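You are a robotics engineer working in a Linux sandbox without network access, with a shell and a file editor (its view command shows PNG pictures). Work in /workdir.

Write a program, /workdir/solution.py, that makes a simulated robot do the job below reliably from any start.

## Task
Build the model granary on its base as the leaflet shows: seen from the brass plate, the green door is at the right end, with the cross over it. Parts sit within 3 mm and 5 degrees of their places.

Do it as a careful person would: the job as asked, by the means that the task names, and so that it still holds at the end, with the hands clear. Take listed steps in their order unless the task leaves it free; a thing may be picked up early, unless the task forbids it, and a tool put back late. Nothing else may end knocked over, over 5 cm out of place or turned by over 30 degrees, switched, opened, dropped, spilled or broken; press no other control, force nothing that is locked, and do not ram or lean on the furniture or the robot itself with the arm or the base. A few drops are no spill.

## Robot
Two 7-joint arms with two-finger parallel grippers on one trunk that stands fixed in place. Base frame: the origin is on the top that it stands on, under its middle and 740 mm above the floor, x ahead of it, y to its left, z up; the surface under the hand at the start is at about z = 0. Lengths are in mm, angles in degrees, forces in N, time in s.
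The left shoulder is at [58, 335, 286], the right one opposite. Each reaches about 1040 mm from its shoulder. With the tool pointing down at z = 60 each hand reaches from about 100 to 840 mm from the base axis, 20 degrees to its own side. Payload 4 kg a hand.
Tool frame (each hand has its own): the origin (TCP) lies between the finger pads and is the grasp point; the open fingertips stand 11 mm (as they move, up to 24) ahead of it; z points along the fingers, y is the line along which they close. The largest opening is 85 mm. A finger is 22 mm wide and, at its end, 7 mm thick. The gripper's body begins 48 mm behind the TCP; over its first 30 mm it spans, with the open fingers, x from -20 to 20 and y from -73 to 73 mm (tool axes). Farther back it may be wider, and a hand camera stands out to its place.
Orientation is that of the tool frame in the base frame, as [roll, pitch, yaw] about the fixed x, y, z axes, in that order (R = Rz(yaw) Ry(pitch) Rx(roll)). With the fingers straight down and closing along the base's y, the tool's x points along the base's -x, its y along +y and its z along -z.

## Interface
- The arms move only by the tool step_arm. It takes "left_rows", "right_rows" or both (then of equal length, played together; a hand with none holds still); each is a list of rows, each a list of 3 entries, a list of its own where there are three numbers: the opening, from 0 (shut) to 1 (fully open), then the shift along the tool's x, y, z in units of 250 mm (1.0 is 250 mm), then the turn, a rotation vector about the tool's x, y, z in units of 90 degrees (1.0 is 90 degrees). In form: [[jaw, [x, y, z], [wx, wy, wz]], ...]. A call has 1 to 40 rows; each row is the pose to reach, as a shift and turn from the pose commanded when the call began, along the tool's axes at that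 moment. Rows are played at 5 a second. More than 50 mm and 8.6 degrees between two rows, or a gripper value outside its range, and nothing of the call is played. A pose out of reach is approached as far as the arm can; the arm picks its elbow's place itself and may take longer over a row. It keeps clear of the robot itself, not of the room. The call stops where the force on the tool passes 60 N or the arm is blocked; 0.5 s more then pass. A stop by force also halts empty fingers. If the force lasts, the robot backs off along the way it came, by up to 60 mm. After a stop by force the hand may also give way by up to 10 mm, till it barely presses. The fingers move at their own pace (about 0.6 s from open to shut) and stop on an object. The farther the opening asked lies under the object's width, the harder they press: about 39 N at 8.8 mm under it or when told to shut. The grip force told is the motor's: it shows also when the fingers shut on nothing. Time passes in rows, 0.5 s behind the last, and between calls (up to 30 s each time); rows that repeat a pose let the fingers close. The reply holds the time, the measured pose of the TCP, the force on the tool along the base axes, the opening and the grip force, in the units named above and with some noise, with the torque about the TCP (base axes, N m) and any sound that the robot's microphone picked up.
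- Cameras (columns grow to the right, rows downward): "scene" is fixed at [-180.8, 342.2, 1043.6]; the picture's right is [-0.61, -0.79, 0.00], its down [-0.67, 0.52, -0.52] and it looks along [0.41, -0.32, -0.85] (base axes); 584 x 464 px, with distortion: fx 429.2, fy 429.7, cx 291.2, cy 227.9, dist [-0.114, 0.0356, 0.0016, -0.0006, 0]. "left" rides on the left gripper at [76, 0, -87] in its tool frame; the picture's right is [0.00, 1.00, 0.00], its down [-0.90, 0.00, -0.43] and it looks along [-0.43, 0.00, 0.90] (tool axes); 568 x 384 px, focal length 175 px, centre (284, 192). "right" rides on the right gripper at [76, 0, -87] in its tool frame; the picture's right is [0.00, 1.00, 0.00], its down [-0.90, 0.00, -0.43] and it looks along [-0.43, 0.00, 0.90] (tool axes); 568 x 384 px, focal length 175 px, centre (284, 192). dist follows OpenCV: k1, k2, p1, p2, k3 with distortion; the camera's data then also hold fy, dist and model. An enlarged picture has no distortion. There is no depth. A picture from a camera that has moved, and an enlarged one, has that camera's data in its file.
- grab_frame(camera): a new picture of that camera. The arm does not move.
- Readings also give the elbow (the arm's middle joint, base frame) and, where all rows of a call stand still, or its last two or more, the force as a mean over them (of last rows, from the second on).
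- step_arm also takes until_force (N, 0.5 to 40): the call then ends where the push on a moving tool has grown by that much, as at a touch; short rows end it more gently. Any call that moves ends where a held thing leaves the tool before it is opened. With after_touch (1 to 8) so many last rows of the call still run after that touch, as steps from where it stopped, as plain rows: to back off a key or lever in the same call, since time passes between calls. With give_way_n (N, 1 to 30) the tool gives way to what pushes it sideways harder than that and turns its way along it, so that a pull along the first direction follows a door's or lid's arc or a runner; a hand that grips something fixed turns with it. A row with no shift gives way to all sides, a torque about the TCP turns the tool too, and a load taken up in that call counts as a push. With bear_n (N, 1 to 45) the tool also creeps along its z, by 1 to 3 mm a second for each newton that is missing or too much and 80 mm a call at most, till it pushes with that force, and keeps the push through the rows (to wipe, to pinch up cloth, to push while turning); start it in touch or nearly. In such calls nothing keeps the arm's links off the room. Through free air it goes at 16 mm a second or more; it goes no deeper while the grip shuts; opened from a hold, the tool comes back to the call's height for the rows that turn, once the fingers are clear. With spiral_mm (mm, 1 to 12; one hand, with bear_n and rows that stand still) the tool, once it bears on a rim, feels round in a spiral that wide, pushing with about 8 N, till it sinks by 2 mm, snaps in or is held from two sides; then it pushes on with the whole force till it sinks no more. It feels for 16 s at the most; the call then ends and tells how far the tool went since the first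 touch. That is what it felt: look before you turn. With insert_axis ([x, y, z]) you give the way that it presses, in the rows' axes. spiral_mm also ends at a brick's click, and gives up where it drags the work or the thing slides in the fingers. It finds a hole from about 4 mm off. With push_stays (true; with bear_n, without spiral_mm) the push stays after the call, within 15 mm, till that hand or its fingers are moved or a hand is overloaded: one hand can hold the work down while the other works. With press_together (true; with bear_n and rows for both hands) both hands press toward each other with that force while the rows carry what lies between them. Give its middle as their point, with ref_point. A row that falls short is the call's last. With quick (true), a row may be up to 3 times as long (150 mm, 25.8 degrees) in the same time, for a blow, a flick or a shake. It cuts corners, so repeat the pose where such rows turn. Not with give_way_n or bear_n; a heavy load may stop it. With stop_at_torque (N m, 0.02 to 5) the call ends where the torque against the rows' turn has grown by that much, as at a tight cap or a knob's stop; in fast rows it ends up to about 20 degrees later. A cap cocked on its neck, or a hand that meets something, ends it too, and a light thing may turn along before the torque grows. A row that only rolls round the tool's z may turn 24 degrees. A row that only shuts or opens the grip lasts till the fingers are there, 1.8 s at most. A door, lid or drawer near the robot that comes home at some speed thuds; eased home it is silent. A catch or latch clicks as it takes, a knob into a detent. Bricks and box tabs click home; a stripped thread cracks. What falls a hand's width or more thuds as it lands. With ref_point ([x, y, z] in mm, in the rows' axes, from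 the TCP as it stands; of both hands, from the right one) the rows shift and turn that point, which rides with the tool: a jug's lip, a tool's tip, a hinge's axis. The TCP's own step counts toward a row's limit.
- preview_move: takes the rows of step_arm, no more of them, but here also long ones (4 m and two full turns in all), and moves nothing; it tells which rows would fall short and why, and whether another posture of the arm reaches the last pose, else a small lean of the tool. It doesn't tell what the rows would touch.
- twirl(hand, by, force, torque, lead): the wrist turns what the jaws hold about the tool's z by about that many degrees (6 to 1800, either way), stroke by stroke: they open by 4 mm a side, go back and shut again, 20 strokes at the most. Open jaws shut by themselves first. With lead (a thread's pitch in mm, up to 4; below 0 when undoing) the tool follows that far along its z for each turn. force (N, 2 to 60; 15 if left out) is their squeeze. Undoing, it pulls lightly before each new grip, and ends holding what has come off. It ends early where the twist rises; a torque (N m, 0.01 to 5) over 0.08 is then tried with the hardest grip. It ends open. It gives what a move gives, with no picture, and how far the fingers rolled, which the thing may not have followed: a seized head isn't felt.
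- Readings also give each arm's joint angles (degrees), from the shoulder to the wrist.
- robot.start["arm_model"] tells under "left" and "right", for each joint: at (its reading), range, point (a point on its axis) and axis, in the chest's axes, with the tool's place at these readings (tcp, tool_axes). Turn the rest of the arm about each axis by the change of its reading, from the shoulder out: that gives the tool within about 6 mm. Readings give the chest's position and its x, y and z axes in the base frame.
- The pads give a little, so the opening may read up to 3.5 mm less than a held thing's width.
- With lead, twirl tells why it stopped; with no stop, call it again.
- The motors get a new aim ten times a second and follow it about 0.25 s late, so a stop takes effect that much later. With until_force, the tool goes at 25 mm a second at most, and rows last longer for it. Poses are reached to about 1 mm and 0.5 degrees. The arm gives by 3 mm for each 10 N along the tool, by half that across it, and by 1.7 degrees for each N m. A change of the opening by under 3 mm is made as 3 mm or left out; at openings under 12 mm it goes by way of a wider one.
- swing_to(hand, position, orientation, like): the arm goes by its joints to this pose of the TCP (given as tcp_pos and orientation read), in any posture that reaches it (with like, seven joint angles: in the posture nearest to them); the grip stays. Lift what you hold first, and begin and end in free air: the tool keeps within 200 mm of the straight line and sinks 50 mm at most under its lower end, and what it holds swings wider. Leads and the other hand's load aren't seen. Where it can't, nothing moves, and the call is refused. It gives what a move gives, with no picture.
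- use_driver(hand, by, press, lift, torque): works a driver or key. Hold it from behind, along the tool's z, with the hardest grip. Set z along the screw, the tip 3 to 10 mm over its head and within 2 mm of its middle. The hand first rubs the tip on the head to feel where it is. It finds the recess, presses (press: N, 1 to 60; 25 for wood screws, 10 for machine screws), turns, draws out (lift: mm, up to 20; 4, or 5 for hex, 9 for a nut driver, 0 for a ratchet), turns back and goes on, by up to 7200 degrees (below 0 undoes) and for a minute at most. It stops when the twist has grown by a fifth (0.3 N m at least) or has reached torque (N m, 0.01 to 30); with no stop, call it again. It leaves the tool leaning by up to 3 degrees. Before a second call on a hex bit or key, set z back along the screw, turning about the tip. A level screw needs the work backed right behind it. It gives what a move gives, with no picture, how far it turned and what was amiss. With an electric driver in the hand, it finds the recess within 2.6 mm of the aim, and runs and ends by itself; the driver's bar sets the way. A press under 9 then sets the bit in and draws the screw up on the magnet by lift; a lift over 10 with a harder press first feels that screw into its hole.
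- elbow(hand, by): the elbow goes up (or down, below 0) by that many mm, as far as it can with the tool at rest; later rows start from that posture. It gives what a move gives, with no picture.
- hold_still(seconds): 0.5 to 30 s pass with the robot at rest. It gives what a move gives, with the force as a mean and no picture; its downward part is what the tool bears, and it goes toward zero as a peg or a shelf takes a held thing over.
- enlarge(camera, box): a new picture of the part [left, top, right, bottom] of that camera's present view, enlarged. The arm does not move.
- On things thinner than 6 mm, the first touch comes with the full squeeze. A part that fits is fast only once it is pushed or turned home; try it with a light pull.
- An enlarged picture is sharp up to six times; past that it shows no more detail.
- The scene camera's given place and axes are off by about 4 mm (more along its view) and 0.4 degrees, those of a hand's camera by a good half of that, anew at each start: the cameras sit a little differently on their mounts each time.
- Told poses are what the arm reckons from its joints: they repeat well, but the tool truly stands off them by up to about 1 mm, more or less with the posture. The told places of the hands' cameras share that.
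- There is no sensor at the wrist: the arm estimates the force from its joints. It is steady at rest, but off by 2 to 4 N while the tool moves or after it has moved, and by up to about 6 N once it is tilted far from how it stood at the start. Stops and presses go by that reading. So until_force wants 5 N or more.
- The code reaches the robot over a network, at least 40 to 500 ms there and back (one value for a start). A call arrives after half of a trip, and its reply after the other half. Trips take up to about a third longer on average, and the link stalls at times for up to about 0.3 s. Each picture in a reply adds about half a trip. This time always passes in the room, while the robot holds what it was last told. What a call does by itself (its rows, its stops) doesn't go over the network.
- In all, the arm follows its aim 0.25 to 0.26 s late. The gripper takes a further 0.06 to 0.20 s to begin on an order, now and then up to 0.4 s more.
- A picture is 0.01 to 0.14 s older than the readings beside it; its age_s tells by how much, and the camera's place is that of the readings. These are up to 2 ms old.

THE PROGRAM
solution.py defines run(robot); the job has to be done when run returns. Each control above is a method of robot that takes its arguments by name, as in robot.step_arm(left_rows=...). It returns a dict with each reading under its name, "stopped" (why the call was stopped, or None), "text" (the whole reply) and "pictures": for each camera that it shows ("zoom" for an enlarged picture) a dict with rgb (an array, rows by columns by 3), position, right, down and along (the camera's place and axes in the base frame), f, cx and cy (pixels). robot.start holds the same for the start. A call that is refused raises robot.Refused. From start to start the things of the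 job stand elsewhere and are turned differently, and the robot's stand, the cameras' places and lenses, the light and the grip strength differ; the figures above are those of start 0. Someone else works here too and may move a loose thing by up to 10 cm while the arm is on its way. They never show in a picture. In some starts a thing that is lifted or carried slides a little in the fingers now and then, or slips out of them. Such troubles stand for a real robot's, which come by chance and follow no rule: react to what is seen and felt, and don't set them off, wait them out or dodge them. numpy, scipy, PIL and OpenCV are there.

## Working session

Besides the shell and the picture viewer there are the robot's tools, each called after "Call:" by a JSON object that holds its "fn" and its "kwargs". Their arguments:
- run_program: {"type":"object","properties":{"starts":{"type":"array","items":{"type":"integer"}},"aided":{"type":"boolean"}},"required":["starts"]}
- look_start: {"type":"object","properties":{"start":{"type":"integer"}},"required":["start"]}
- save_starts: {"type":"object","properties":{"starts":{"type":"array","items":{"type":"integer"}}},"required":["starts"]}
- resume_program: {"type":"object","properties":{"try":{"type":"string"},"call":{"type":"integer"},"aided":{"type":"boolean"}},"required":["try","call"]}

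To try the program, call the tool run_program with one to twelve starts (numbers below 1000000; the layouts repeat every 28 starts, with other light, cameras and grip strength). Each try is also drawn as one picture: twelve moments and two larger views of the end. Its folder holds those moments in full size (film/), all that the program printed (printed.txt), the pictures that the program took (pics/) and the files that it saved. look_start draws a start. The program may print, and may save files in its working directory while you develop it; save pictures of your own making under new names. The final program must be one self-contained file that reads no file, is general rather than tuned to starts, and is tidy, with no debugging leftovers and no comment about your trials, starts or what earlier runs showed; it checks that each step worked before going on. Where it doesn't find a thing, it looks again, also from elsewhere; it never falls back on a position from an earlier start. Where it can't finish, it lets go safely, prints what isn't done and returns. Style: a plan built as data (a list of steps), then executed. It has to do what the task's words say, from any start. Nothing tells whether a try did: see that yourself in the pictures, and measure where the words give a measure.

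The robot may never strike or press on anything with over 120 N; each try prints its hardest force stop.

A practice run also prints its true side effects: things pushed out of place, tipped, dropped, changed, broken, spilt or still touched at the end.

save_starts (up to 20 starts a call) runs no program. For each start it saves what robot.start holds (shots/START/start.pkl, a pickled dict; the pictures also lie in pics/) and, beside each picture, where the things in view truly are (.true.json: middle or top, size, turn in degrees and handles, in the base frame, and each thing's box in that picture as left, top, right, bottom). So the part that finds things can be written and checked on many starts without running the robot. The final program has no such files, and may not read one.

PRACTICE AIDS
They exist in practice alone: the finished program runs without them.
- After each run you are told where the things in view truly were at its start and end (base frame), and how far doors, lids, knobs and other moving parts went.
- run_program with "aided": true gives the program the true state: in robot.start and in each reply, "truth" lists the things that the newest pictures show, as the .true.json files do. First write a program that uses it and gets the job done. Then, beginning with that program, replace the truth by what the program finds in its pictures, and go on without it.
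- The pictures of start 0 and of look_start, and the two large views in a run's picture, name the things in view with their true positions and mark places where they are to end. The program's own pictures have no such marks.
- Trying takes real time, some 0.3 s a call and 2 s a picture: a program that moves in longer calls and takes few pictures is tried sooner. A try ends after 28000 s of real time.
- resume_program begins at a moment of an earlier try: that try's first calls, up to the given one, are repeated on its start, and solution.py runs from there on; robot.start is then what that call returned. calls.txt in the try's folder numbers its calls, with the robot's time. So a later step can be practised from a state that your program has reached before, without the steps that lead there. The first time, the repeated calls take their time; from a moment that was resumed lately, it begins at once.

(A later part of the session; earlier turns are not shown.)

```bash
cd /workdir; cat src/g_find.py
```

```text
# ---------------------------------------------------------------- finding things on the table

LEVELS = (3.0, 9.0, 15.0, 27.0, 43.0, 56.0, 68.0)
PAINTS = ("table", "red", "wood", "grey")


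def paints(view):
    """For each pixel, how much it looks like each of PAINTS, from 0 to 100."""
    if view.paints is None:
        red, blue = np.subtract(tints(view), np.reshape(view.tint, (2, 1, 1)), dtype=np.float32)
        table = np.clip((red + 0.17 + np.minimum(blue + 0.1, 0.0)) / 0.1, 0, 1)
        brick = np.clip((-0.47 - red) / 0.12, 0, 1)
        wood = np.clip(blue / 0.1, 0, 1) * (1 - table - brick)
        view.paints = np.round(100 * np.dstack([table, brick, wood, 1 - table - brick - wood])).astype(np.uint8)
    return view.paints


def unexplained(view, known, table):
    """The view's paints, with nothing said where it looks past the table or at a known body."""
    covered = ndimage.binary_dilation(view.silhouette([*known, *view.screens]), iterations=3)
    return paints(view) * (view.silhouette([table]) & ~covered)[..., None]


def evidence(images, views, grid):
    """For each of PAINTS, level and cell: how well the views agree that there is such paint, up to 40."""
    maps = np.empty((len(PAINTS), len(LEVELS), *grid.size[::-1]), np.int8)
    for k, level in enumerate(LEVELS):
        seen = np.zeros((*grid.size[::-1], len(PAINTS)), np.uint16)
        for view, image in zip(views, images):
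            seen += grid.rectify(view, image, level)
        table, red, wood, grey = np.moveaxis(seen, -1, 0) / (seen.sum(-1, dtype=np.float32) + 70.0)
        maps[:, k] = 40 * np.array([np.minimum(2.5 * table, 1.0), red - 3 * table, wood + 0.5 * (grey + red) - 3 * table, grey + 0.3 * wood - 3 * table])
    return maps


def template(kind, rest):
    """Probes in and closely round a resting thing, as rows of x, y, level, paint and weight."""
    things = [(kind, rest)] + [(part, rest @ place) for part, place in kind.cargo]
    corners = np.vstack([carry(pose, part.shape.corners) for part, pose in things])
    dice = np.random.default_rng(0)
    levels = dice.integers(0, np.searchsorted(LEVELS, corners[:, 2].max()), 8000)
    points = np.column_stack([dice.uniform(corners.min(0)[:2] - 10, corners.max(0)[:2] + 10, (8000, 2)), np.take(LEVELS, levels)])
    distances = np.array([part.shape.distance(carry(inverse(pose), points)) for part, pose in things])
    paint = np.take([PAINTS.index(part.paint) for part, _ in things], distances.argmin(0))
    outside = np.min([part.shape.distance(carry(inverse(pose), points - drop * UP))
                      for part, pose in things for drop in (-20, -10, 0, 10, 20)], axis=0)
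    inside, halo = np.flatnonzero(distances.min(0) < -0.7)[:130], np.flatnonzero((outside > 3.5) & (outside < 10))[:110]
    return np.vstack([np.column_stack([points[inside, :2], levels[inside], paint[inside], np.full(len(inside), 0.6 / len(inside))]),
                      np.column_stack([points[halo, :2], levels[halo], 0 * halo, np.full(len(halo), 0.4 / len(halo))])])


def likely_poses(kind, rest, maps, grid, count):
    """The places where the evidence suits a thing that rests in this way, the best first."""
    probes = template(kind, rest)
    middle = probes[probes[:, 3] > 0, :2].mean(0)
    probes[:, :2] -= middle
    extent = np.abs(probes[:, :2]).max()
    pad = int(1.5 * extent / grid.cell) + 6
    padded = np.pad(maps, ((0, 0), (0, 0), (pad, pad), (pad, pad)))
    layers = np.ravel_multi_index((probes[:, 3].astype(int), probes[:, 2].astype(int), pad, pad), padded.shape)

    def scores(cells, yaw):
        steps = np.round(carry(turn(z=yaw), probes[:, :3])[:, :2] / grid.cell).astype(int)
        starts = cells @ [1, padded.shape[3]]
        return sum(padded.ravel()[starts + step] * weight for step, weight in zip(layers + steps @ [1, padded.shape[3]], probes[:, 4] / 40))

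    stride = 1 if extent < 60 else 3
    used = np.unique(probes[probes[:, 3] > 0, 2]).astype(int)
    cells = np.argwhere(maps[1:, used, ::stride, ::stride].max((0, 1)) > 12)[:, ::-1] * stride
    span = 360.0 / len(kind.symmetries) if rest[2, 2] > 0.99 else 360.0
    yaws = np.arange(0.0, span, 15.0 if extent < 60 else 5.0)
    table = np.array([scores(cells, yaw) for yaw in yaws])
    found = []
    while len(found) < count and table.size and table.max() > 0.3:
        k, cell = np.unravel_index(table.argmax(), table.shape)
        found.append(shift(*(grid.low + cells[cell] * grid.cell)) @ turn(z=yaws[k]) @ shift(*-middle) @ rest)
        table[:, np.linalg.norm(cells - cells[cell], axis=1) * grid.cell < max(18.0, extent / 2)] = 0.0
    return found


def likeness(body, views, images):
    """How well a body's silhouette covers one unexplained patch in the views: 1 for a perfect match."""
    hit = missed = 0.0
    for view, image in zip(views, images):
        pixels = view.project(carry(body.pose, body.shape.corners))
        if view.shows(pixels).any():
            low, high = np.maximum(pixels.min(0) - 8, 0).astype(int), (pixels.max(0) + 9).astype(int)
            window = np.s_[low[1]:high[1], low[0]:high[0]]
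            inside, table, thing = view.silhouette([body])[window], image[window][..., 0] / 100, image[window][..., 1:].sum(-1) / 100
            core = ndimage.binary_erosion(inside)
            ring = ndimage.binary_dilation(inside, iterations=6) & ~ndimage.binary_dilation(inside, iterations=2)
            hit += thing[inside].sum()
            missed += 3 * table[core].sum() + 1.5 * thing[ring].sum()
    return hit / (hit + missed + 100.0)


def overlap(body, others):
    """Whether a body reaches well into one of the others."""
    points = carry(body.pose, body.shape.skin(5.0))
    return cdist(spheres([body])[0], spheres(others)[0]).min() < 6.0 or any(
        min(clearance(points, [other], 0.0), clearance(carry(other.pose, other.shape.skin(5.0)), [body], 0.0))
        < -2.0 - 0.04 * body.shape.radius for other in others)


def recognise(wanted, views, known, table, least):
    """Those of the wanted kinds of thing that the views show beside the known bodies, at least so plainly."""
    grid = Grid(table.shape.corners.min(0)[:2], table.shape.corners.max(0)[:2], 2.5)
    images = [unexplained(view, known, table) for view in views]
    maps = evidence(images, views, grid)
    guesses = []
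    for kind in dict.fromkeys(wanted):
        for rest in (rest for rest in kind.rests if rest[2, 2] > -0.99):
            upright = rest[2, 2] > 0.99
            wide = ((4, 4, 0, 0, 0, 20) if kind.small else (12, 12, 0, 0, 0, 5)) if upright else (6, 6, 3, 15, 15, 15)
            fine = (4, 4, 0, 0, 0, 10 if kind.small else 3) if upright else (3, 3, 3, 10, 10, 10)
            for pose in likely_poses(kind, rest, maps, grid, 2 + upright * (wanted.count(kind) + kind.small)):
                near = [view for view in views if view.shows(view.project(carry(pose, kind.shape.corners))).any()]
                cargo = [Body(part.shape, pose @ place) for part, place in kind.cargo]
                found = fit(Body(kind.shape, pose), near, known + cargo, freedom(wide), freedom(fine))
                quality = found.support * likeness(Body(kind.shape, found.pose), views, images) - 0.05 * (not upright)
                if quality > least:
                    guesses.append((quality, kind, found.pose))
    wanted, accepted = list(wanted), []
    for _, kind, pose in sorted(guesses, key=lambda guess: -guess[0]):
        if kind in wanted and not overlap(Body(kind.shape, pose), known + [thing.body for thing in accepted]):
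            wanted.remove(kind)
            accepted.append(Thing(kind, pose))
    return accepted


def panel_contrast(panel, pose, views, bodies):
    """How much a panel's tint stands out from the face round it, and how many pixels of it tell so."""
    normal = pose[:3, :3] @ panel.normal
    inner, outer = (carry(pose, points) for points in (panel.inner, panel.outer))
    contrast = area = 0.0
    for view in views:
        sight = view.eye - inner.mean(0)
        seen = [points[view.shows(view.project(points), 2) & ~hidden(view.eye, points, bodies + view.screens)] for points in (inner, outer)]
        if unit(sight) @ normal > 0.2 and min(map(len, seen)) > 4:
            logs = [np.log(view.colours(view.project(points)) + 6.0) for points in seen]
            pixels = panel.area * len(seen[0]) / len(inner) * (unit(sight) @ normal) * view.focus ** 2 / (sight @ sight)
            contrast += pixels * (np.median(logs[0], axis=0) - np.median(logs[1], axis=0)) @ panel.hue
            area += pixels
    return contrast / (area + 1e-9), area


# ---------------------------------------------------------------- finding a part that may lie anyhow, also on other things

def relief(view, things):
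    """For each pixel, the height of the thing that it shows, and which thing that is, counted from 1."""
    codes = np.zeros(view.size[::-1], np.uint16)
    for k, thing in enumerate(things, 1):
        points = carry(thing.pose, thing.shape.skin(2.0))
        pixels = view.project(points).round().astype(int)
        shown = view.shows(pixels)
        np.maximum.at(codes, (pixels[shown, 1], pixels[shown, 0]), 64 * points[shown, 2].clip(0, 900).astype(np.uint16) + k)
    return np.divmod(ndimage.grey_closing(ndimage.grey_dilation(codes, 3), 5), 64)


def clues(view, kind, things, fixtures, table):
    """For each pixel: how its paint speaks for a part, how near an unexplained edge is, and whether it counts; then its relief."""
    heights, owners = relief(view, things)
    _, red, wood, grey = np.moveaxis(paints(view) / np.float32(100), -1, 0)
    suits, odd = red if kind.paint == "red" else wood + grey, np.ones_like(red)
    light, blue = np.log(cv2.GaussianBlur(view.rgb.mean(2, dtype=np.float32), (0, 0), 1.0) + 20.0), tints(view)[1]
    edges = cv2.Canny(np.uint8(90 * (light - 2.9)), 18, 36) * (ndimage.grey_dilation(suits, 5) > 0.5)
    bodies = [thing.body for thing in things]
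    for k in np.unique(owners[owners > 0]):
        own = owners == k
        if (things[k - 1].kind.paint == "red") == (kind.paint == "red"):
            odd[own] = np.maximum((light[own] - np.percentile(light[own], 70)) / 0.12, (np.percentile(blue[own], 30) - blue[own]) / 0.05) - 1
        points, stretch = edge_points(bodies[k - 1], view, bodies, 8.0)
        cv2.polylines(edges, view.project(np.stack([points - stretch / 2, points + stretch / 2], 1)).round().astype(np.int32), False, 0, 5)
    telling = view.silhouette([table]) & ~ndimage.binary_dilation(view.silhouette(fixtures + view.screens), iterations=3)
    counts = ~ndimage.binary_dilation(view.silhouette(view.screens[:2]), iterations=3)
    nearness = np.exp(-(ndimage.distance_transform_edt(edges == 0) / 2.5) ** 2)
    return np.float16(np.dstack([telling * (suits * odd.clip(0, 1) - 3 * (1 - suits)), counts * nearness, counts])), heights


def likely_anyhow(kind, volume, low, cell):
    """The poses that suit a volume of clues best, bred from random ones."""
    dice, shape = np.random.default_rng(0), kind.shape
    inside = dice.uniform(shape.corners.min(0), shape.corners.max(0), (2000, 3))
    sharp = shape.edges[np.einsum("ej,ej->e", shape.edges[:, 2], shape.edges[:, 3]) < 0.8]
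    lengths = np.linalg.norm(sharp[:, 1] - sharp[:, 0], axis=1)
    sharp, along = dice.choice(sharp, 60, p=lengths / lengths.sum()), dice.random((60, 1))
    probes = np.vstack([inside[shape.distance(inside) < -0.5][:30], sharp[:, 0] * along + sharp[:, 1] * (1 - along)]) - shape.centre

    def scores(spins, middles):
        points = (spins.as_matrix().astype(np.float32) @ np.float32(probes.T / cell) + np.float32((middles - low) / cell + 0.5)[..., None])
        cells = np.ravel_multi_index(np.moveaxis(points.astype(np.int16), 1, 0)[::-1], volume.shape[:3], mode="clip")
        return volume.reshape(-1, 2)[cells[:, :30], 0].mean(1) + 2.0 * volume.reshape(-1, 2)[cells[:, 30:], 1].mean(1)

    count, chances = 20000, np.float64(volume.sum(-1).clip(1e-3, None).ravel()) ** 4
    spins = Rotation.from_rotvec(dice.normal(size=(count, 3)) * dice.choice([0.0, 0.3, 2.0], (count, 1)))
    spins = Rotation.from_rotvec(dice.uniform(0, 2 * np.pi, (count, 1)) * UP) * spins * Rotation.from_matrix(dice.choice(kind.rests, count)[:, :3, :3])
    middles = np.transpose(np.unravel_index(dice.choice(len(chances), count, p=chances / chances.sum()), volume.shape[:3]))[:, ::-1] * cell + low
    middles -= spins.apply(dice.choice(probes, count))
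    best = scores(spins, middles)
    for count, rounds, stride in ((5000, 8, 0.15), (1500, 25, 0.1), (500, 50, 0.04)):
        keep = np.argsort(-best)[:count]
        spins, middles, best = spins[keep], middles[keep], best[keep]
        for _ in range(rounds):
            steps = dice.normal(0, stride, (2, count, 3)) * dice.random((count, 1))
            trial = Rotation.from_rotvec(2.0 * steps[0]) * spins, middles + shape.radius * steps[1]
            score = scores(*trial)
            better = (score > best)[:, None]
            spins, middles = Rotation.from_quat(np.where(better, trial[0].as_quat(), spins.as_quat())), np.where(better, trial[1], middles)
            best = np.maximum(best, score)
    traits = np.hstack([middles / shape.radius, 0.6 * spins.apply(UP)])
    while best.max() > 0.2:
        k = best.argmax()
        yield shift(*middles[k]) @ turn(*spins[k].as_rotvec(degrees=True)) @ shift(*-shape.centre)
        best[np.linalg.norm(traits - traits[k], axis=1) < 0.2] = 0.0


def credible(body, views, known):
    """Whether a body is seen from two sides, and is for the most part clear of the table and the known ones."""
    skin = carry(body.pose, body.shape.skin(5.0))
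    buried = np.min([shape.distance(carry(inverse(pose), skin)) for shape, pose in known], axis=0) < -2.0
    eyes = [view.eye for view in views if len(edge_points(body, view, known, 7.0)[0]) >= 8]
    return (buried.mean() < 0.3 and lowest(body) > -5.0 and cdist(spheres([body])[0], spheres(known)[0]).min() > 6.0
            and any(np.linalg.norm(eye - eyes[0]) > 60.0 for eye in eyes))


def hunt(part, views, things, fixtures, table, radius):
    """The pose of a lost part, if the views show it plainly within a radius of where it was."""
    kind, middle = part.kind, part.pose[:3, 3]
    grid, levels = Grid(middle[:2] - radius, middle[:2] + radius, 3.0), np.arange(-3.0, min(middle[2] + 130.0, 270.0), 3.0)
    found = [clues(view, kind, things, fixtures, table) for view in views]
    volume = np.full((len(levels), *grid.size[::-1], 2), (-1.0, 0.0), np.float16)
    for k, level in list(enumerate(levels))[1:-1]:
        seen = sum(grid.rectify(view, image * np.float32(heights <= level)[..., None], level) for view, (image, heights) in zip(views, found))
        volume[k, 1:-1, 1:-1] = (seen[..., :2] / (seen[..., 2:] + 1.5)).clip(-1, 1)[1:-1, 1:-1]
    known = fixtures + [thing.body for thing in things]
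    best, least = None, 0.4
    for k, pose in enumerate([part.pose, *itertools.islice(likely_anyhow(kind, volume, np.append(grid.low, levels[0]), grid.cell), 20)]):
        for slack in ((5, 5, 6, 15, 15, 15), (2, 2, 3, 6, 6, 6)):
            pivot = pose[:3, :3] @ kind.shape.centre
            one = fit(Body(kind.shape, pose), views, known, freedom(slack, pivot=pivot), freedom((3, 3, 3, 8, 8, 8), pivot=pivot))
            pose = one.pose
        quality = one.support * one.count / (one.count + 20)
        if quality > least and credible(Body(kind.shape, one.pose), views, known):
            best, least = one.pose, quality + 0.1 * (k == 0)
    return best
```

```bash
cd /workdir; cat src/h_cell.py
```

```text
# ---------------------------------------------------------------- the table with both arms over it

LARGE = (LEAFLET, BASE, ROOF, FLOOR, WALL_RACK, TRAY, GABLE_RACK)
STANDS = (BASE, WALL_RACK, TRAY, GABLE_RACK)
SMALL = (PILLAR,) * 6 + (CAPSTONE,) * 6 + (CROSS, PINNACLE)
SURVEY_HEIGHT = 335.0

Obstacles = namedtuple("Obstacles", "bodies cloud tall")


def explore(start, end, free):
    """Chains of polar poses from one to another, found by growing trees of free moves from both until they meet."""
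    dice, scale = np.random.default_rng(0), np.array([1.0, 7.0, 1.0, 5.0, 5.0, 1.5])
    low = np.minimum(np.minimum(start, end) - [30, 25, 0, 15, 15, 30], [220, 180, 400, 0, 0, 0])
    high = np.maximum(np.maximum(start, end) + [30, 25, 60, 15, 15, 30], [450, -180, 380, 0, 0, 0])

    def grow(tree, goal):
        chain = tree[np.linalg.norm(([one[-1] for one in tree] - goal) * scale, axis=1).argmin()]
        for via in np.linspace(chain[-1], goal, 2 + int(np.linalg.norm((goal - chain[-1]) * scale) / 45.0))[1:]:
            if not free(chain[-1], via):
                break
            chain = chain + [via]
            tree.append(chain)
        return chain

    trees = [[start]], [[end]]
    for k in range(400):
        one = grow(trees[k % 2], dice.uniform(low, high))
        other = grow(trees[1 - k % 2], one[-1])
        if np.allclose(one[-1], other[-1]):
            chain, vias = (one + other[::-1])[::(-1) ** k], [start]
            while len(chain) > 1:
                chain = chain[next((far for far in range(len(chain) - 1, 1, -1) if free(chain[0], chain[far])), 1):]
                vias.append(chain[0])
            yield vias
            trees = [[start]], [[end]]


class Cell:
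    """Knows where things are, and moves the arms between them."""

    def __init__(self, robot):
        self.arms = [Arm(robot, name) for name in ("left", "right")]
        self.things, self.tried = [], []
        self.corners = table_outline([View(picture) for picture in robot.start["pictures"].values()])
        self.top = Body(Shape([np.array([[x, y, z] for x, y in self.corners for z in (-1.0, 0.0)])]), np.eye(4))
        middles = (self.corners + np.roll(self.corners, 1, 0)) / 2
        self.outward = unit(middles - self.corners.mean(0))
        self.rims = (middles * self.outward).sum(1)
        half_widths = np.linalg.norm(middles - self.corners.mean(0), axis=1)
        self.long_sides = half_widths < half_widths.mean()
        self.set_bounds(self.long_sides & (self.rims > 200.0))

    def set_bounds(self, walls):
        """Keep the arms inside those of the table's edges where a wall may stand, and near its ends."""
        self.bounds = self.rims + np.where(walls, -25.0, np.where(self.long_sides, 400.0, 55.0))
        self.rests = {}
        for arm in self.arms:
            poses = [arm.cartesian([290.0, arm.side * azimuth, 350.0, 0.0, 0.0, 0.0]) for azimuth in range(70, -31, -10)]
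            self.rests[arm] = next((pose for pose in poses if self.within_bounds(carry(pose, gripper(OPENING)[1].corners), 15.0)), poses[-1])

    def within_bounds(self, points, margin=0.0):
        return (points[..., :2] @ self.outward.T + margin < self.bounds).all()

    def on_table(self, points, margin=0.0):
        return (points[..., :2] @ self.outward.T + margin < self.rims).all(-1)

    def other(self, arm):
        return self.arms[1 - self.arms.index(arm)]

    def bodies(self, *without):
        return [Body(MAST, np.eye(4))] + [thing.body for thing in self.things if thing not in without and not thing.lost]

    def obstacles(self, arm, *without, now=False, added=()):
        """What an arm must keep off, the other one being at rest or where it is now."""
        other = self.other(arm)
        rest = self.rests[other]
        idle = [other.links(rest, other.postures([rest])[1][0]), Body(gripper(OPENING)[1], rest), Body(CAMERA_CASE, rest)]
        bodies = [*self.bodies(arm.load, *without), *added, *(other.bodies() if now or other.waits else idle), Body(arm.column, np.eye(4))]
        cloud = np.vstack([carry(pose, shape.skin(5.0 if shape.radius < 160 else 14.0)) for shape, pose in bodies])
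        return Obstacles(bodies, cloud[cloud[:, 2] > 1.0], [body for body in bodies[:-1] if body.shape.radius > 160])

    def room(self, arm, pose, hand, obstacles, enough):
        """How near the hand comes to the obstacles, up to enough; below zero if the arm cannot be there."""
        (strain,), (elbow,) = arm.postures([pose])
        forearm = np.linspace(elbow, carry(pose, -WRIST * UP), 5)
        hand = hand + [Body(CAMERA_CASE, pose)]
        corners = np.vstack([carry(body.pose, body.shape.corners) for body in hand])
        if not (np.isfinite(strain) and self.within_bounds(corners) and self.within_bounds(forearm, 40.0)):
            return -1.0
        if clearance(forearm, obstacles.tall, 70.0) < 70.0 or min(lowest(hand[1]), lowest(hand[-1])) < 6.0:
            return -1.0
        low, high = corners.min(0) - enough, corners.max(0) + enough
        cloud = obstacles.cloud[obstacles.cloud[:, 2] > low[2]]
        least = clearance(cloud[((cloud > low) & (cloud < high)).all(1)], hand, enough)
        return clearance(corners, obstacles.bodies, least) if 0.0 < least < min(enough, 8.0) else least

    def detours(self, arm, start, end):
        """Polar poses to pass on the way: up, in towards the shoulder, round it, out and down; the plainest first."""
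        far, top = max(start[0], end[0]), max(start[2], end[2])
        ways = itertools.product((0.0, 35.0, 70.0, 120.0, 180.0, 260.0), [far] + [radius for radius in (520.0, 400.0, 290.0) if radius < far])
        for lift, radius in sorted(ways, key=lambda way: way[0] + 1.2 * (far - way[1])):
            high = [arm.raised(polar, top + lift) for polar in (start, end)]
            yield [start, high[0], *(np.array([min(polar[0], radius), *polar[1:]]) for polar in high), high[1], end]

    def routes(self, arm, goal):
        """Free ways to a pose, as lists of poses; plain ones that keep well clear of everything come first."""
        start, end = arm.polar_now(), arm.polar(goal)
        obstacles = self.obstacles(arm, now=True)

        @functools.cache
        def room(*polar):
            pose = arm.cartesian(polar)
            hand = arm.hand(pose, arm.width)
            return min(*map(lowest, hand), self.room(arm, pose, hand, obstacles, 22.0))

        def free(a, b):
            poses = arm.arc(a, b, 1.0 if margin > 20.0 else 2.0)
            for polar in (arm.polar(pose).round(3) for pose in poses[len(poses) // 2::-1] + poses[len(poses) // 2:]):
                needs = [room(*one) - 3.0 + 0.06 * max(apart(arm.cartesian(one), arm.cartesian(polar))[0] - 60.0, 0.0) for one in (start, end)]
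                if room(*polar) < min(margin, *needs):
                    return False
            return True

        for margin, plain in ((22.0, True), (12.0, True), (16.0, False), (9.0, False)):
            for vias in self.detours(arm, start, end) if plain else explore(start, end, free):
                if all(itertools.starmap(free, itertools.pairwise(vias))):
                    legs = itertools.starmap(arm.arc, itertools.pairwise(vias))
                    yield [pose for leg in legs for pose in leg + leg[-1:]][:-1]

    def pass_along(self, arm, path):
        """Follow a path stretch by stretch, keeping the elbow from straying; tells whether it got to the end."""
        obstacles = self.obstacles(arm, now=True)
        for start in range(0, len(path), 12):
            if arm.follow(path[start:start + 12]):
                return False
            if abs(arm.joints[2]) > 35.0 and self.room(arm, arm.aim, arm.hand(arm.aim, arm.width), obstacles, 30.0) >= 30.0:
                arm.untwist()
        return True

    def follow_route(self, arm, goal, onward):
        """Take the first route that the robot can follow, also on to the onward poses; tells whether it got there."""
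        for path in itertools.islice(self.routes(arm, goal), 8):
            if not path or arm.can_follow(path[::-max(2, len(path) // 18)][::-1] + onward):
                if self.pass_along(arm, path):
                    return True
                arm.move(shift(z=30.0) @ arm.aim)
                break
        return False

    def give_way(self, arm):
        """Take the other arm out of this one's way, unless it is holding something out to it."""
        if not self.other(arm).waits:
            self.park(self.other(arm))

    def travel(self, arm, goal, *onward):
        self.give_way(arm)
        if not self.follow_route(arm, goal, list(onward)):
            if next(self.routes(arm, goal), None) is not None:
                self.park(arm)
            if not self.follow_route(arm, goal, list(onward)):
                arm.shunned.append(goal)
                raise Trouble(f"the {arm.name} arm finds no way to {goal[:3, 3].round()}")

    def at_rest(self, arm):
        return max(apart(arm.aim, self.rests[arm])) < 5.0

    def park(self, arm):
        if not (self.at_rest(arm) or any(self.follow_route(arm, self.rests[arm], []) for _ in range(2))):
            raise Trouble(f"the {arm.name} arm finds no way back")

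    def stations(self, points, count):
        """Arms and poses, clear above everything, from which the points are all seen from several sides; untried ones if they will do."""
        choices = []
        for arm in self.arms:
            obstacles = self.obstacles(arm)
            rings = ((270.0, 12.0), (300.0, -5.0), (430.0, 0.0), (580.0, 0.0), (760.0, -25.0))
            for (radius, lean), azimuth, spin in itertools.product(rings, range(-75, 106, 20), (0.0, -80.0, 80.0)):
                pose = arm.cartesian([radius, arm.side * azimuth, SURVEY_HEIGHT, 0.0, lean, spin])
                if pose[1, 3] * arm.side > -60.0 and pose[0, 3] > 0.0:
                    view = arm.view_from(pose)
                    pixels, steepness = view.project(points), -unit(points - view.eye)[:, 2]
                    seen = view.shows(pixels, 25) & (pixels[:, 1] < 205)
                    if seen.any() and self.room(arm, pose, view.screens, obstacles, 30.0) >= 30.0:
                        seen &= ~hidden(view.eye, points, obstacles.tall + [Body(arm.column, np.eye(4))])
                        choices.append((arm, pose, seen * np.clip((steepness - 0.5) / 0.25, 0, 1), view.eye))
        sights, eyes = np.array([choice[2] for choice in choices]), np.reshape([choice[3] for choice in choices], (-1, 3))
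        chosen, covered = [], np.zeros(len(points))
        fresh = np.clip(cdist(eyes, [np.zeros(3), *self.tried]).min(1) / 100.0, 0.2, 1)
        for _ in range(min(count, len(choices))):
            best = np.argmax(fresh * (sights @ 0.5 ** covered))
            chosen.append(choices[best][:2])
            self.tried.append(eyes[best])
            covered += sights[best]
            fresh *= np.clip(np.linalg.norm(eyes - eyes[best], axis=1) / 160.0, 0, 1)
        return chosen

    def look_round(self, points, count):
        """Wide pictures of the points from several stations, as lists by arm."""
        views = {arm: [] for arm in self.arms}
        stations = self.stations(points, count)
        while stations:
            def effort(k):
                arm, pose = stations[k]
                change = (arm.polar(pose) - arm.polar_now()) * [1.0, 8.0, 1.0, 5.0, 5.0, 5.0]
                return np.linalg.norm(change) + 5000.0 * self.at_rest(arm)

            arm, pose = stations.pop(min(range(len(stations)), key=effort))
            try:
                self.travel(arm, pose)
            except Trouble:
                continue
            for half, shown in zip(([0, 20, 284, 212], [284, 20, 568, 212]), (np.less, np.greater)):
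                if shown(arm.view_from(pose).project(points)[:, 0], 284).any():
                    views[arm].append(self.screened(arm, arm.enlarge(half)))
        return views

    def spots(self, spacing):
        """Points all over that part of the table which the arms reach."""
        points = Grid(self.corners.min(0), self.corners.max(0), spacing).points.reshape(-1, 2)
        points = np.column_stack([points, np.zeros(len(points))])
        nearest = np.min([np.linalg.norm(points[:, :2] - arm.shoulder[:2], axis=1) for arm in self.arms], axis=0)
        return points[self.on_table(points, 20.0) & (nearest < 1040.0) & (nearest > 60.0) & (points[:, 0] > -40.0)]

    def screened(self, arm, view):
        """One arm's view, knowing where both arms may be in its way."""
        view.screens += arm.bodies()[:1] + self.other(arm).bodies()
        return view

    def first_survey(self):
        """Look over the whole table with both hands; returns each arm's views."""
        for arm in self.arms:
            start = arm.polar_now()
            high = arm.raised(start, max(start[2], SURVEY_HEIGHT))
            arm.follow(arm.arc(start, high) + arm.arc(high, high * [1, 1, 1, 0, 0, 0]))
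            arm.untwist()
        return self.look_round(self.spots(40.0), 15)

    def forget_all(self):
        """Begin with the whole kit, none of it found yet."""
        self.things = [Thing(kind, np.eye(4)) for kind in LARGE + SMALL]
        for carrier in list(self.things):
            for kind, place in carrier.kind.cargo:
                self.things.append(Thing(kind, place))
                self.things[-1].carrier = carrier
            self.mark(carrier, lost=True)

    def riders(self, thing):
        return [rider for rider in self.things if rider.carrier is thing]

    def mark(self, thing, lost):
        for one in [thing] + self.riders(thing):
            one.lost = lost

    def identify(self, views, kinds, least):
        """Note where the views show lost things of the given kinds."""
        wanted = [thing for thing in self.things if thing.lost and thing.carrier is None and thing.kind in kinds]
        known = self.bodies() + [Body(arm.column, np.eye(4)) for arm in self.arms]
        for found in recognise([thing.kind for thing in wanted], views, known, self.top, least) if wanted else ():
            thing = next(thing for thing in wanted if thing.lost and thing.kind is found.kind)
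            reversed_ = (thing.kind is BASE or thing.kind.cargo) and apart(found.pose, thing.pose)[1] > 90.0
            self.relocate(thing, found.pose @ turn(z=180.0 if reversed_ else 0.0))
            self.mark(thing, lost=False)

    def of_kind(self, kind):
        return [thing for thing in self.things if thing.kind is kind and not thing.lost]

    def identify_all(self, views, small=True):
        for kind in LARGE:
            self.identify(views, [kind], 0.12)
        for least in (0.5, 0.42, 0.34, 0.26, 0.15) * small:
            self.identify(views, SMALL, least)

    def take_stock(self, by_arm):
        """Calibrate the hand cameras on the large things, then find everything."""
        views = sum(by_arm.values(), [])
        for arm, own in by_arm.items():
            arm.tint = table_tint(own)
            for view in own:
                view.tint = arm.tint
        for small in (False, True):
            self.forget_all()
            self.identify_all(views, small)
            for arm, own in by_arm.items():
                arm.mount = calibrate(own, [thing.body for thing in self.things if thing.kind is not LEAFLET and not thing.lost])
                for view in own:
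                    view.remount(arm.mount)

    def with_panel(self, panel, choices, views):
        """Which of the choices, each a thing and a pose for it, has the panel; looks again if the views do not tell."""
        for _ in range(3):
            votes = []
            for thing, pose in choices:
                contrast, pixels = panel_contrast(panel, pose, views, self.bodies(thing))
                votes.append(np.clip(contrast - 0.18, -0.2, 0.2) * min(pixels, 200.0))
            if np.ptp(votes) > 8.0:
                return choices[np.argmax(votes)]
            ahead = np.vstack([carry(pose, panel.outer + 40.0 * panel.normal) for _, pose in choices])
            views = views + sum(self.look_round(ahead, 5).values(), [])
        raise Trouble(f"the {panel.name} is not to be seen")

    def orient(self, views):
        """Tell the base's front by its plate, the door gable by its door, and the wall's side by the leaflet."""
        for leaflet in self.of_kind(LEAFLET):
            nearness = np.where(self.long_sides, self.rims - self.outward @ leaflet.pose[:2, 3], np.inf)
            self.set_bounds(nearness == nearness.min())
        if not (self.of_kind(BASE) and self.of_kind(GABLE_RACK)):
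            raise Trouble("the base or the gables are not to be found")
        base, pose = self.with_panel(BRASS_PLATE, [(base, base.pose @ turn(z=yaw)) for base in self.of_kind(BASE) for yaw in (0, 180)], views)
        base.pose, base.place = pose, np.eye(4)
        gable, _ = self.with_panel(GREEN_DOOR, [(gable, gable.pose) for gable in self.of_kind(PLAIN_GABLE)], views)
        gable.kind, gable.shape = DOOR_GABLE, DOOR_GABLE.shape

    def relocate(self, thing, pose):
        """Note a thing's new pose; whatever it carries goes with it."""
        for rider in self.riders(thing):
            rider.pose = pose @ inverse(thing.pose) @ rider.pose
        thing.pose = pose

    def review(self, views, things):
        """Count as lost those of the things that the views should show plainly and do not."""
        loads = [arm.load for arm in self.arms]
        for thing in things:
            if not (thing.lost or thing in loads):
                found = fit(thing.body, views, self.bodies(thing, *loads), None, freedom((2, 2, 1, 0, 0, 1)))
                if found.count > 25 and found.support < 0.25:
                    self.mark(thing, lost=True)

    def hunt_for(self, part, views, radius):
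        """Note where the views show a lost part, however it lies."""
        things = [thing for thing in self.things if not thing.lost and thing.kind is not LEAFLET]
        pose = hunt(part, views, things, self.bodies(*things), self.top, radius + part.shape.radius)
        if pose is not None:
            part.pose, part.lost = levelled(pose, 85.0 / part.shape.radius), False

    def search(self, thing):
        """Look for a lost thing, first round where it was and then farther off.  A built part counts as there unless it is seen elsewhere."""
        self.mark(thing, lost=True)
        stands = [one for one in self.things if one.kind in STANDS]
        parts = [one for one in self.things if one.kind not in STANDS + (LEAFLET,)]
        spots, last = self.spots(30.0), carry(thing.pose, thing.shape.centre)
        for radius, count in ((110.0, 4), (110.0, 5), (250.0, 7), (np.inf, 15))[0 if thing.pose[:2, 3].any() else -1:]:
            near = spots[np.linalg.norm(spots[:, :2] - last[:2], axis=1) < radius + thing.shape.radius]
            views = sum(self.look_round(np.vstack([near, *[last] * 10]), count).values(), [])
            self.review(views, stands)
            for kind in STANDS:
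                self.identify(views, [kind], 0.12)
            self.review(views, parts)
            for part in sorted((part for part in parts if part.lost), key=lambda part: part is not thing):
                if views and apart(part.pose, thing.pose)[0] - 250.0 < radius < np.inf:
                    self.hunt_for(part, views, radius)
                if part.place is not None:
                    part.lost = False
                elif not (part.carrier and part.carrier.lost):
                    part.carrier = None
            if count > 4:
                self.identify_all(views)
            if not thing.lost:
                return self.tried.clear()
        raise Trouble(f"the {thing.kind.name} is nowhere to be seen")
```

```bash
cd /workdir; cat src/i_plan.py src/j_steps.py
```

```text
# ---------------------------------------------------------------- choosing arm and grasp

# A pose for a thing, and how far it must rise to be free there.
Site = namedtuple("Site", "pose rise")

# One arm's grasp of a thing at a site: the tool's pose, and the direction in which the hand comes and goes.
Hold = namedtuple("Hold", "cost arm grasp site tool exit", defaults=[None] * 3)

# A carry in one grasp.  It ends at a site, or in the air with the other hand's hold.
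Leg = namedtuple("Leg", "cost pick put taker", defaults=[None])

IN_HAND = None
HOVER = 22.0
HARDEST = 60.0
SLIDE_SHIFT, SLIDE_TURN = 38.0, 24.0


def engagement(body, tool, width, exit_):
    """How far the fingers must go in a direction to be clear of a body."""
    return (carry(body.pose, body.shape.corners) @ exit_).max() - (carry(tool, gripper(width)[0].corners) @ exit_).min()


def closing_hand(tool, width):
    """The room that a hand takes up while it closes on something."""
    return [Body(shape, tool) for shape in (*gripper(width + GAP), gripper(width)[0])]


def hands_clear(tools, widths):
    """Whether two hands keep clear of each other."""
    hands = [closing_hand(tool, width) + [Body(CAMERA_CASE, tool)] for tool, width in zip(tools, widths)]
    return all(clearance(carry(pose, shape.skin(12.0 if shape.radius > 100 else 4.0)), other, 9.0) >= 9.0
               for one, other in (hands, hands[::-1]) for shape, pose in one)


@functools.cache
def air_poses():
    """Poses of all sorts in the room between the arms."""
    dice = np.random.default_rng(0)
    poses = np.tile(np.eye(4), (1500, 1, 1))
    poses[:, :3, :3] = Rotation.from_quat(dice.normal(size=(1500, 4))).as_matrix()
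    poses[:, :3, 3] = dice.uniform((280, -130, 150), (620, 130, 340), (1500, 3))
    return poses


class Planner:
    """Finds the easiest way to bring one thing to a site, among the other things but those gone and with some bodies added."""

    def __init__(self, cell, thing, gone=(), added=()):
        self.cell, self.thing, self.kind = cell, thing, thing.kind
        self.obstacles = {arm: cell.obstacles(arm, thing, *cell.riders(thing), *gone, added=added) for arm in cell.arms}
        self.bodies = cell.bodies(thing, *cell.riders(thing), *gone) + list(added)
        self.known = {}

    def start(self):
        """The site where the thing is now."""
        if any(arm.load is self.thing for arm in self.cell.arms):
            return IN_HAND
        skin = carry(self.thing.pose, self.kind.shape.skin(3.0))
        rise = next((rise for rise in range(0, 80, 2) if clearance(skin + rise * UP, self.bodies, 0.0) > -1.5), 80)
        return Site(self.thing.pose, rise + 2.0 * (rise > 0))

    def elbow_room(self, points):
        """How far the points are, seen from above, from anything that stands on the table."""
        cloud = np.vstack([obstacles.cloud for obstacles in self.obstacles.values()])
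        return cKDTree(cloud[cloud[:, 2] < 130.0, :2]).query(points[:, :2])[0]

    def strains(self, arm, grasps, site):
        """Tool poses for each grasp and each alike turn of the thing at a site, and how awkward they are."""
        tools = site.pose @ self.kind.symmetries @ np.array([grasp.tool for grasp in grasps])[:, None]
        tips = np.array([(own[:, 2, :3] @ gripper(grasp.width)[0].corners.T).min(1) for own, grasp in zip(tools, grasps)])
        clear = (tips + tools[..., 2, 3] > 0.9) & (tools[..., 2, 2] < 0.3)
        flat = tools[clear]
        strains = np.full(clear.shape, np.inf)
        strains[clear] = arm.strain(flat, shift(z=site.rise + HOVER) @ flat) + (np.arccos(np.clip(-flat[:, 2, 2], -1, 1)) / 0.74) ** 2
        return tools, strains

    def tightness(self, arm, tool, width, way):
        """How closely the hand passes other things along a way to a pose: 0 is clear, infinite is blocked."""
        key = (arm, tool.round(2).tobytes(), width, way.round(1).tobytes())
            least = 7.0
            for share in (0.0, 0.2, 0.6, 1.0):
                pose = shift(*share * way) @ tool
                if least >= 1.5:
                    least = self.cell.room(arm, pose, closing_hand(pose, width), self.obstacles[arm], least)
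            self.known[key] = ((7.0 - least) / 2.5) ** 2 if least >= 1.5 else np.inf

    def hold(self, arm, grasp, site, tools, strains, limit=HARDEST):
        """The best hold that one grasp leaves at a site; the hand comes from above, or else along its fingers."""
        best = None
        for k in np.argsort(strains):
            exits = [(UP, 0.0), (-tools[k, :3, 2], 3.0)] if site.rise == 0.0 and -0.98 < tools[k, 2, 2] < -0.3 else [(UP, 0.0)]
            for exit_, extra in exits:
                if strains[k] + extra < limit:
                    length = max(site.rise, engagement(Body(self.kind.shape, site.pose), tools[k], grasp.width, exit_)) + HOVER
                    cost = strains[k] + extra + self.tightness(arm, tools[k], grasp.width, length * exit_)
                    if cost < limit:
                        best, limit = Hold(cost, arm, grasp, site, tools[k], exit_), cost
        return best

    def holds(self, site):
        """Holds of the thing at a site, or in free air if that has no pose: the easiest first, and no two much alike."""
        if site is IN_HAND:
            return [Hold(0.0, arm, arm.grasp._replace(tool=inverse(arm.held))) for arm in self.cell.arms if arm.load]
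        grasps, found = self.kind.grasps, []
        costs = np.array([grasp.cost for grasp in grasps])
        traits = np.array([grasp.tool[:3] * [2.0, 0.0, 2.0, 0.07] for grasp in grasps])
        for arm in self.cell.arms:
            tools, strains = (None, np.zeros((len(grasps), 1))) if site.pose is None else self.strains(arm, grasps, site)
            bounds = costs + strains.min(1)
            while bounds.min() < HARDEST:
                k = bounds.argmin()
                hold = Hold(0.0, arm, grasps[k]) if tools is None else self.hold(arm, grasps[k], site, tools[k], strains[k])
                bounds[k] = np.inf
                if hold:
                    found.append(hold._replace(cost=hold.cost + costs[k]))
                    bounds[np.linalg.norm(traits - traits[k], axis=(1, 2)) < 0.9] = np.inf
        return sorted(found, key=lambda hold: hold.cost)

    def leg(self, start, end, limit=HARDEST):
        """The easiest carry from one site to another in a single grasp, if there is one under the limit."""
        if start is IN_HAND:
            pick, = self.holds(IN_HAND)
            (tools,), (strains,) = self.strains(pick.arm, [pick.grasp], end)
            put = self.hold(pick.arm, pick.grasp, end, tools, strains, limit)
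            return put and Leg(put.cost, pick, put)
        grasps, options, best = self.kind.grasps, [], None
        for arm in self.cell.arms:
            (picks, pick_strains), (puts, put_strains) = (self.strains(arm, grasps, site) for site in (start, end))
            for k, grasp in enumerate(grasps):
                bound = grasp.cost + pick_strains[k].min() + put_strains[k].min()
                options.append((bound, arm, grasp, (picks[k], pick_strains[k]), (puts[k], put_strains[k])))
        for bound, arm, grasp, picking, putting in sorted(options, key=lambda option: option[0]):
            if bound >= limit:
                break
            pick = self.hold(arm, grasp, start, *picking, limit - grasp.cost - putting[1].min())
            put = pick and self.hold(arm, grasp, end, *putting, limit - grasp.cost - pick.cost)
            if put:
                limit = grasp.cost + pick.cost + put.cost
                best = Leg(limit, pick, put)
        return best

    def effort(self, site):
        """How hard it is to take hold of the thing at a site."""
        leg = self.leg(site, site)
        return leg.cost / 2 if leg else np.inf

    def free_sites(self, near, rest):
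        """Places on open table where the thing can rest in a given way, the nearest to a point first."""
        points = self.cell.spots(25.0)
        points = points[np.argsort(np.linalg.norm(points - near, axis=1))]
        corners = carry(rest, self.kind.shape.corners)
        middle = (corners.min(0) + corners.max(0)) / 2 * [1, 1, 0]
        span = np.abs(corners - middle)[:, :2].max() + 35.0
        points = points[self.cell.on_table(points, span) & (self.elbow_room(points) > span)]
        yaws = np.arange(0.0, 360.0 / len(self.kind.symmetries), 30.0) if abs(rest[2, 2]) > 0.99 else np.arange(0.0, 360.0, 45.0)
        while len(points):
            yield from (Site(shift(*points[0]) @ turn(z=yaw) @ shift(*-middle) @ rest, 0.0) for yaw in yaws)
            points = points[np.linalg.norm(points - points[0], axis=1) > 70.0]

    def aside(self):
        """An easy carry to the open table, where the thing stands upright if it can."""
        if not self.holds(self.start):
            return None
        for limit, rest in itertools.product((2.5, 10.0, HARDEST), self.kind.rests):
            for site in itertools.islice(self.free_sites(self.thing.pose[:3, 3], rest), 80):
                leg = self.leg(self.start, site, limit)
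                if leg:
                    return leg
        return None

    def by_table(self, end, limit):
        """The first leg of the easiest way under the limit that sets the thing down and goes on in a new grasp."""
        near, best = (self.thing.pose[:3, 3] + end.pose[:3, 3]) / 2, None
        for rest in self.kind.rests[:1 if self.thing.pose[2, 2] > 0.9 else 2]:
            for site in itertools.islice(self.free_sites(near, rest), 60):
                onward = limit > 0.0 and self.leg(end, site, limit)
                first = onward and self.leg(self.start, site, limit - onward.cost)
                if first:
                    best, limit = first, first.cost + onward.cost - 0.5
        return best

    def meeting(self, giver, taker):
        """The leg that brings the thing in one hold to where the other hand can take it in another, if there is one."""
        holds, poses = (giver, taker), air_poses() @ shift(*-self.kind.shape.centre)
        for symmetry in self.kind.symmetries if giver.arm is not taker.arm else ():
            tools = giver.grasp.tool, symmetry @ taker.grasp.tool
            if not hands_clear(tools, [hold.grasp.width for hold in holds]):
                continue
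            costs = np.maximum(90.0 - self.elbow_room(air_poses()[:, :3, 3]), 0.0) / 40.0 + air_poses()[:, 2, 3] / 200.0
            for hold, tool in zip(holds, tools):
                inward = -hold.arm.side * (poses @ tool @ shift(z=-WRIST))[:, 1, 3]
                costs += hold.arm.strain(poses @ tool, poses @ tool @ shift(z=-80.0)) + (np.maximum(inward + 120.0, 0.0) / 70.0) ** 2
            for k in np.argsort(costs)[:min(30, (costs < 15.0).sum())]:
                put, take = (hold._replace(site=Site(poses[k], 0.0), tool=poses[k] @ tool, exit=-(poses[k] @ tool)[:3, 2])
                             for hold, tool in zip(holds, tools))
                if all(self.in_the_open(hold, Body(self.kind.shape, poses[k])) for hold in (put, take)):
                    return Leg(costs[k], giver, put, take)
        return None

    def in_the_open(self, hold, body):
        return all(self.cell.room(hold.arm, pose, closing_hand(pose, hold.grasp.width) + [body], self.obstacles[hold.arm], 35.0) >= 35.0
                   for pose in (hold.tool, shift(*80.0 * hold.exit - 30.0 * UP) @ hold.tool))

    def by_hand(self, end):
        """The first leg of a way on which the thing passes from hand to hand, once or else twice."""
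        firsts, lasts = self.holds(self.start)[:16], self.holds(end)[:24]
        for first, last in sorted(itertools.product(firsts, lasts), key=lambda pair: pair[0].cost + pair[1].cost):
            leg = self.meeting(first, last)
            if leg:
                return leg
        for middle in self.holds(Site(None, 0.0)) if lasts else ():
            leg = next(filter(None, (self.meeting(first, middle) for first in firsts)), None)
            if leg and any(self.meeting(middle, last) for last in lasts):
                return leg
        return None

    def way(self, end):
        """The first leg of the easiest way to a site: straight there, or by a change of grasp."""
        straight = self.leg(self.start, end)
        if not (straight or self.holds(self.start)):
            return None
        limit = straight.cost - self.kind.regrasp if straight else HARDEST
        return self.by_table(end, limit) or straight or self.by_hand(end)

    def slide(self, pose):
        """The easiest way to slide the thing over the table to a pose, if nothing is in its way."""
        start, end, skin, best = Site(self.thing.pose, 0.0), Site(pose, 0.0), self.kind.loaded_skin(5.0), None
        gaps = [clearance(carry(one, skin), self.bodies, 8.0) for one in [start.pose] + between(start.pose, pose, 10.0)]
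        if min(gaps) < gaps[0] - 1.0 or not self.cell.on_table(carry(pose, skin)).all():
            return None
        for arm in self.cell.arms:
            (picks, pick_strains), (puts, put_strains) = (self.strains(arm, self.kind.grasps, site) for site in (start, end))
            for k, side in np.argwhere(np.isfinite(pick_strains + put_strains)):
                grasp = self.kind.grasps[k]
                limit = (best.cost if best else HARDEST) - grasp.cost
                pick = self.hold(arm, grasp, start, picks[k, [side]], pick_strains[k, [side]], limit)
                put = pick and self.hold(arm, grasp, end, puts[k, [side]], put_strains[k, [side]], limit - pick.cost)
                if put:
                    best = Leg(grasp.cost + pick.cost + put.cost, pick, put)
        return best

    def shunt(self, ahead):
        """A short slide of a rack, well within what leaves it in its place, that makes its parts easiest to take with some bodies added."""
        rack, riders = self.thing, self.cell.riders(self.thing)
        planner = Planner(self.cell, riders[0], [rack, *riders], ahead)
        costs = np.array([grasp.cost for grasp in planner.kind.grasps])

        def sites(pose):
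            return [Site(pose @ inverse(rack.pose) @ rider.pose, 12.0) for rider in riders]

        def promise(pose):
            return sum(min((costs + planner.strains(arm, planner.kind.grasps, site)[1].min(1)).min() for arm in self.cell.arms) for site in sites(pose))

        moves = itertools.product((0.5, 1.0), range(0, 360, 30), (-1.0, -0.5, 0.0, 0.5, 1.0))
        poses = [nudge(rack.pose, np.array([*carry(turn(z=heading), [far * SLIDE_SHIFT, 0, 0]), 0, 0, spin * SLIDE_TURN])) for far, heading, spin in moves]
        best, least = None, sum(map(planner.effort, sites(rack.pose))) - 8.0
        for hope, pose in sorted(((promise(pose), pose) for pose in poses if least > 0.0), key=lambda pair: pair[0]):
            leg = hope < least and self.slide(pose)
            effort = sum(map(planner.effort, sites(pose))) + leg.cost / 10 if leg else np.inf
            if effort < least:
                best, least = leg, effort - 0.3
        return best


# ---------------------------------------------------------------- the plan

# Find everything on the table.
Survey = namedtuple("Survey", "name")

# Bring nearer whatever would be hard to get at when its turn comes.
MakeRoom = namedtuple("MakeRoom", "name")

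# Bring a part of some kind to its place in the base's frame.  It slides down into that over the last `rise`
# millimetres, guided by the parts of the steps that are named under `on`.
Put = namedtuple("Put", "name kind place rise on")

# Shift the first of a group of built parts, and the others with it, unless it is `within` so much of its place.
Centre = namedtuple("Centre", "name group within")

PLAN = [
    Survey("looking over the table"),
    MakeRoom("making room"),
    *(Put(f"pillar {k}", PILLAR, shift(x, y, 12.0), 10.0, ["base"]) for k, (x, y) in enumerate(SOCKETS, 1)),
    *(Put(f"capstone {k}", CAPSTONE, shift(x, y, 68.0), 21.0, [f"pillar {k}"]) for k, (x, y) in enumerate(SOCKETS, 1)),
    Put("floor", FLOOR, shift(z=79.0), 10.0, ["base"]),
    Put("door gable", DOOR_GABLE, shift(ENDS[0], 0, 91.0), 10.0, ["floor"]),
    Put("plain gable", PLAIN_GABLE, shift(ENDS[1], 0, 91.0) @ turn(z=180), 10.0, ["floor"]),
    Put("front wall", WALL, shift(0, -37.8, 91.0), 73.5, ["door gable", "plain gable"]),
    Put("back wall", WALL, shift(0, 37.8, 91.0), 73.5, ["door gable", "plain gable"]),
    Centre("centring the floor", ["floor", "door gable", "plain gable", "front wall", "back wall"], 1.4),
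    Put("roof", ROOF, shift(z=150.0), 36.0, ["door gable", "plain gable"]),
    Put("cross", CROSS, shift(ENDS[0], 0, 197.0), 10.0, ["roof"]),
    Put("pinnacle", PINNACLE, shift(ENDS[1], 0, 197.0), 10.0, ["roof"]),
    Centre("centring the roof", ["roof", "cross", "pinnacle"], 1.9),
]
PUTS = [step for step in PLAN if isinstance(step, Put)]
```

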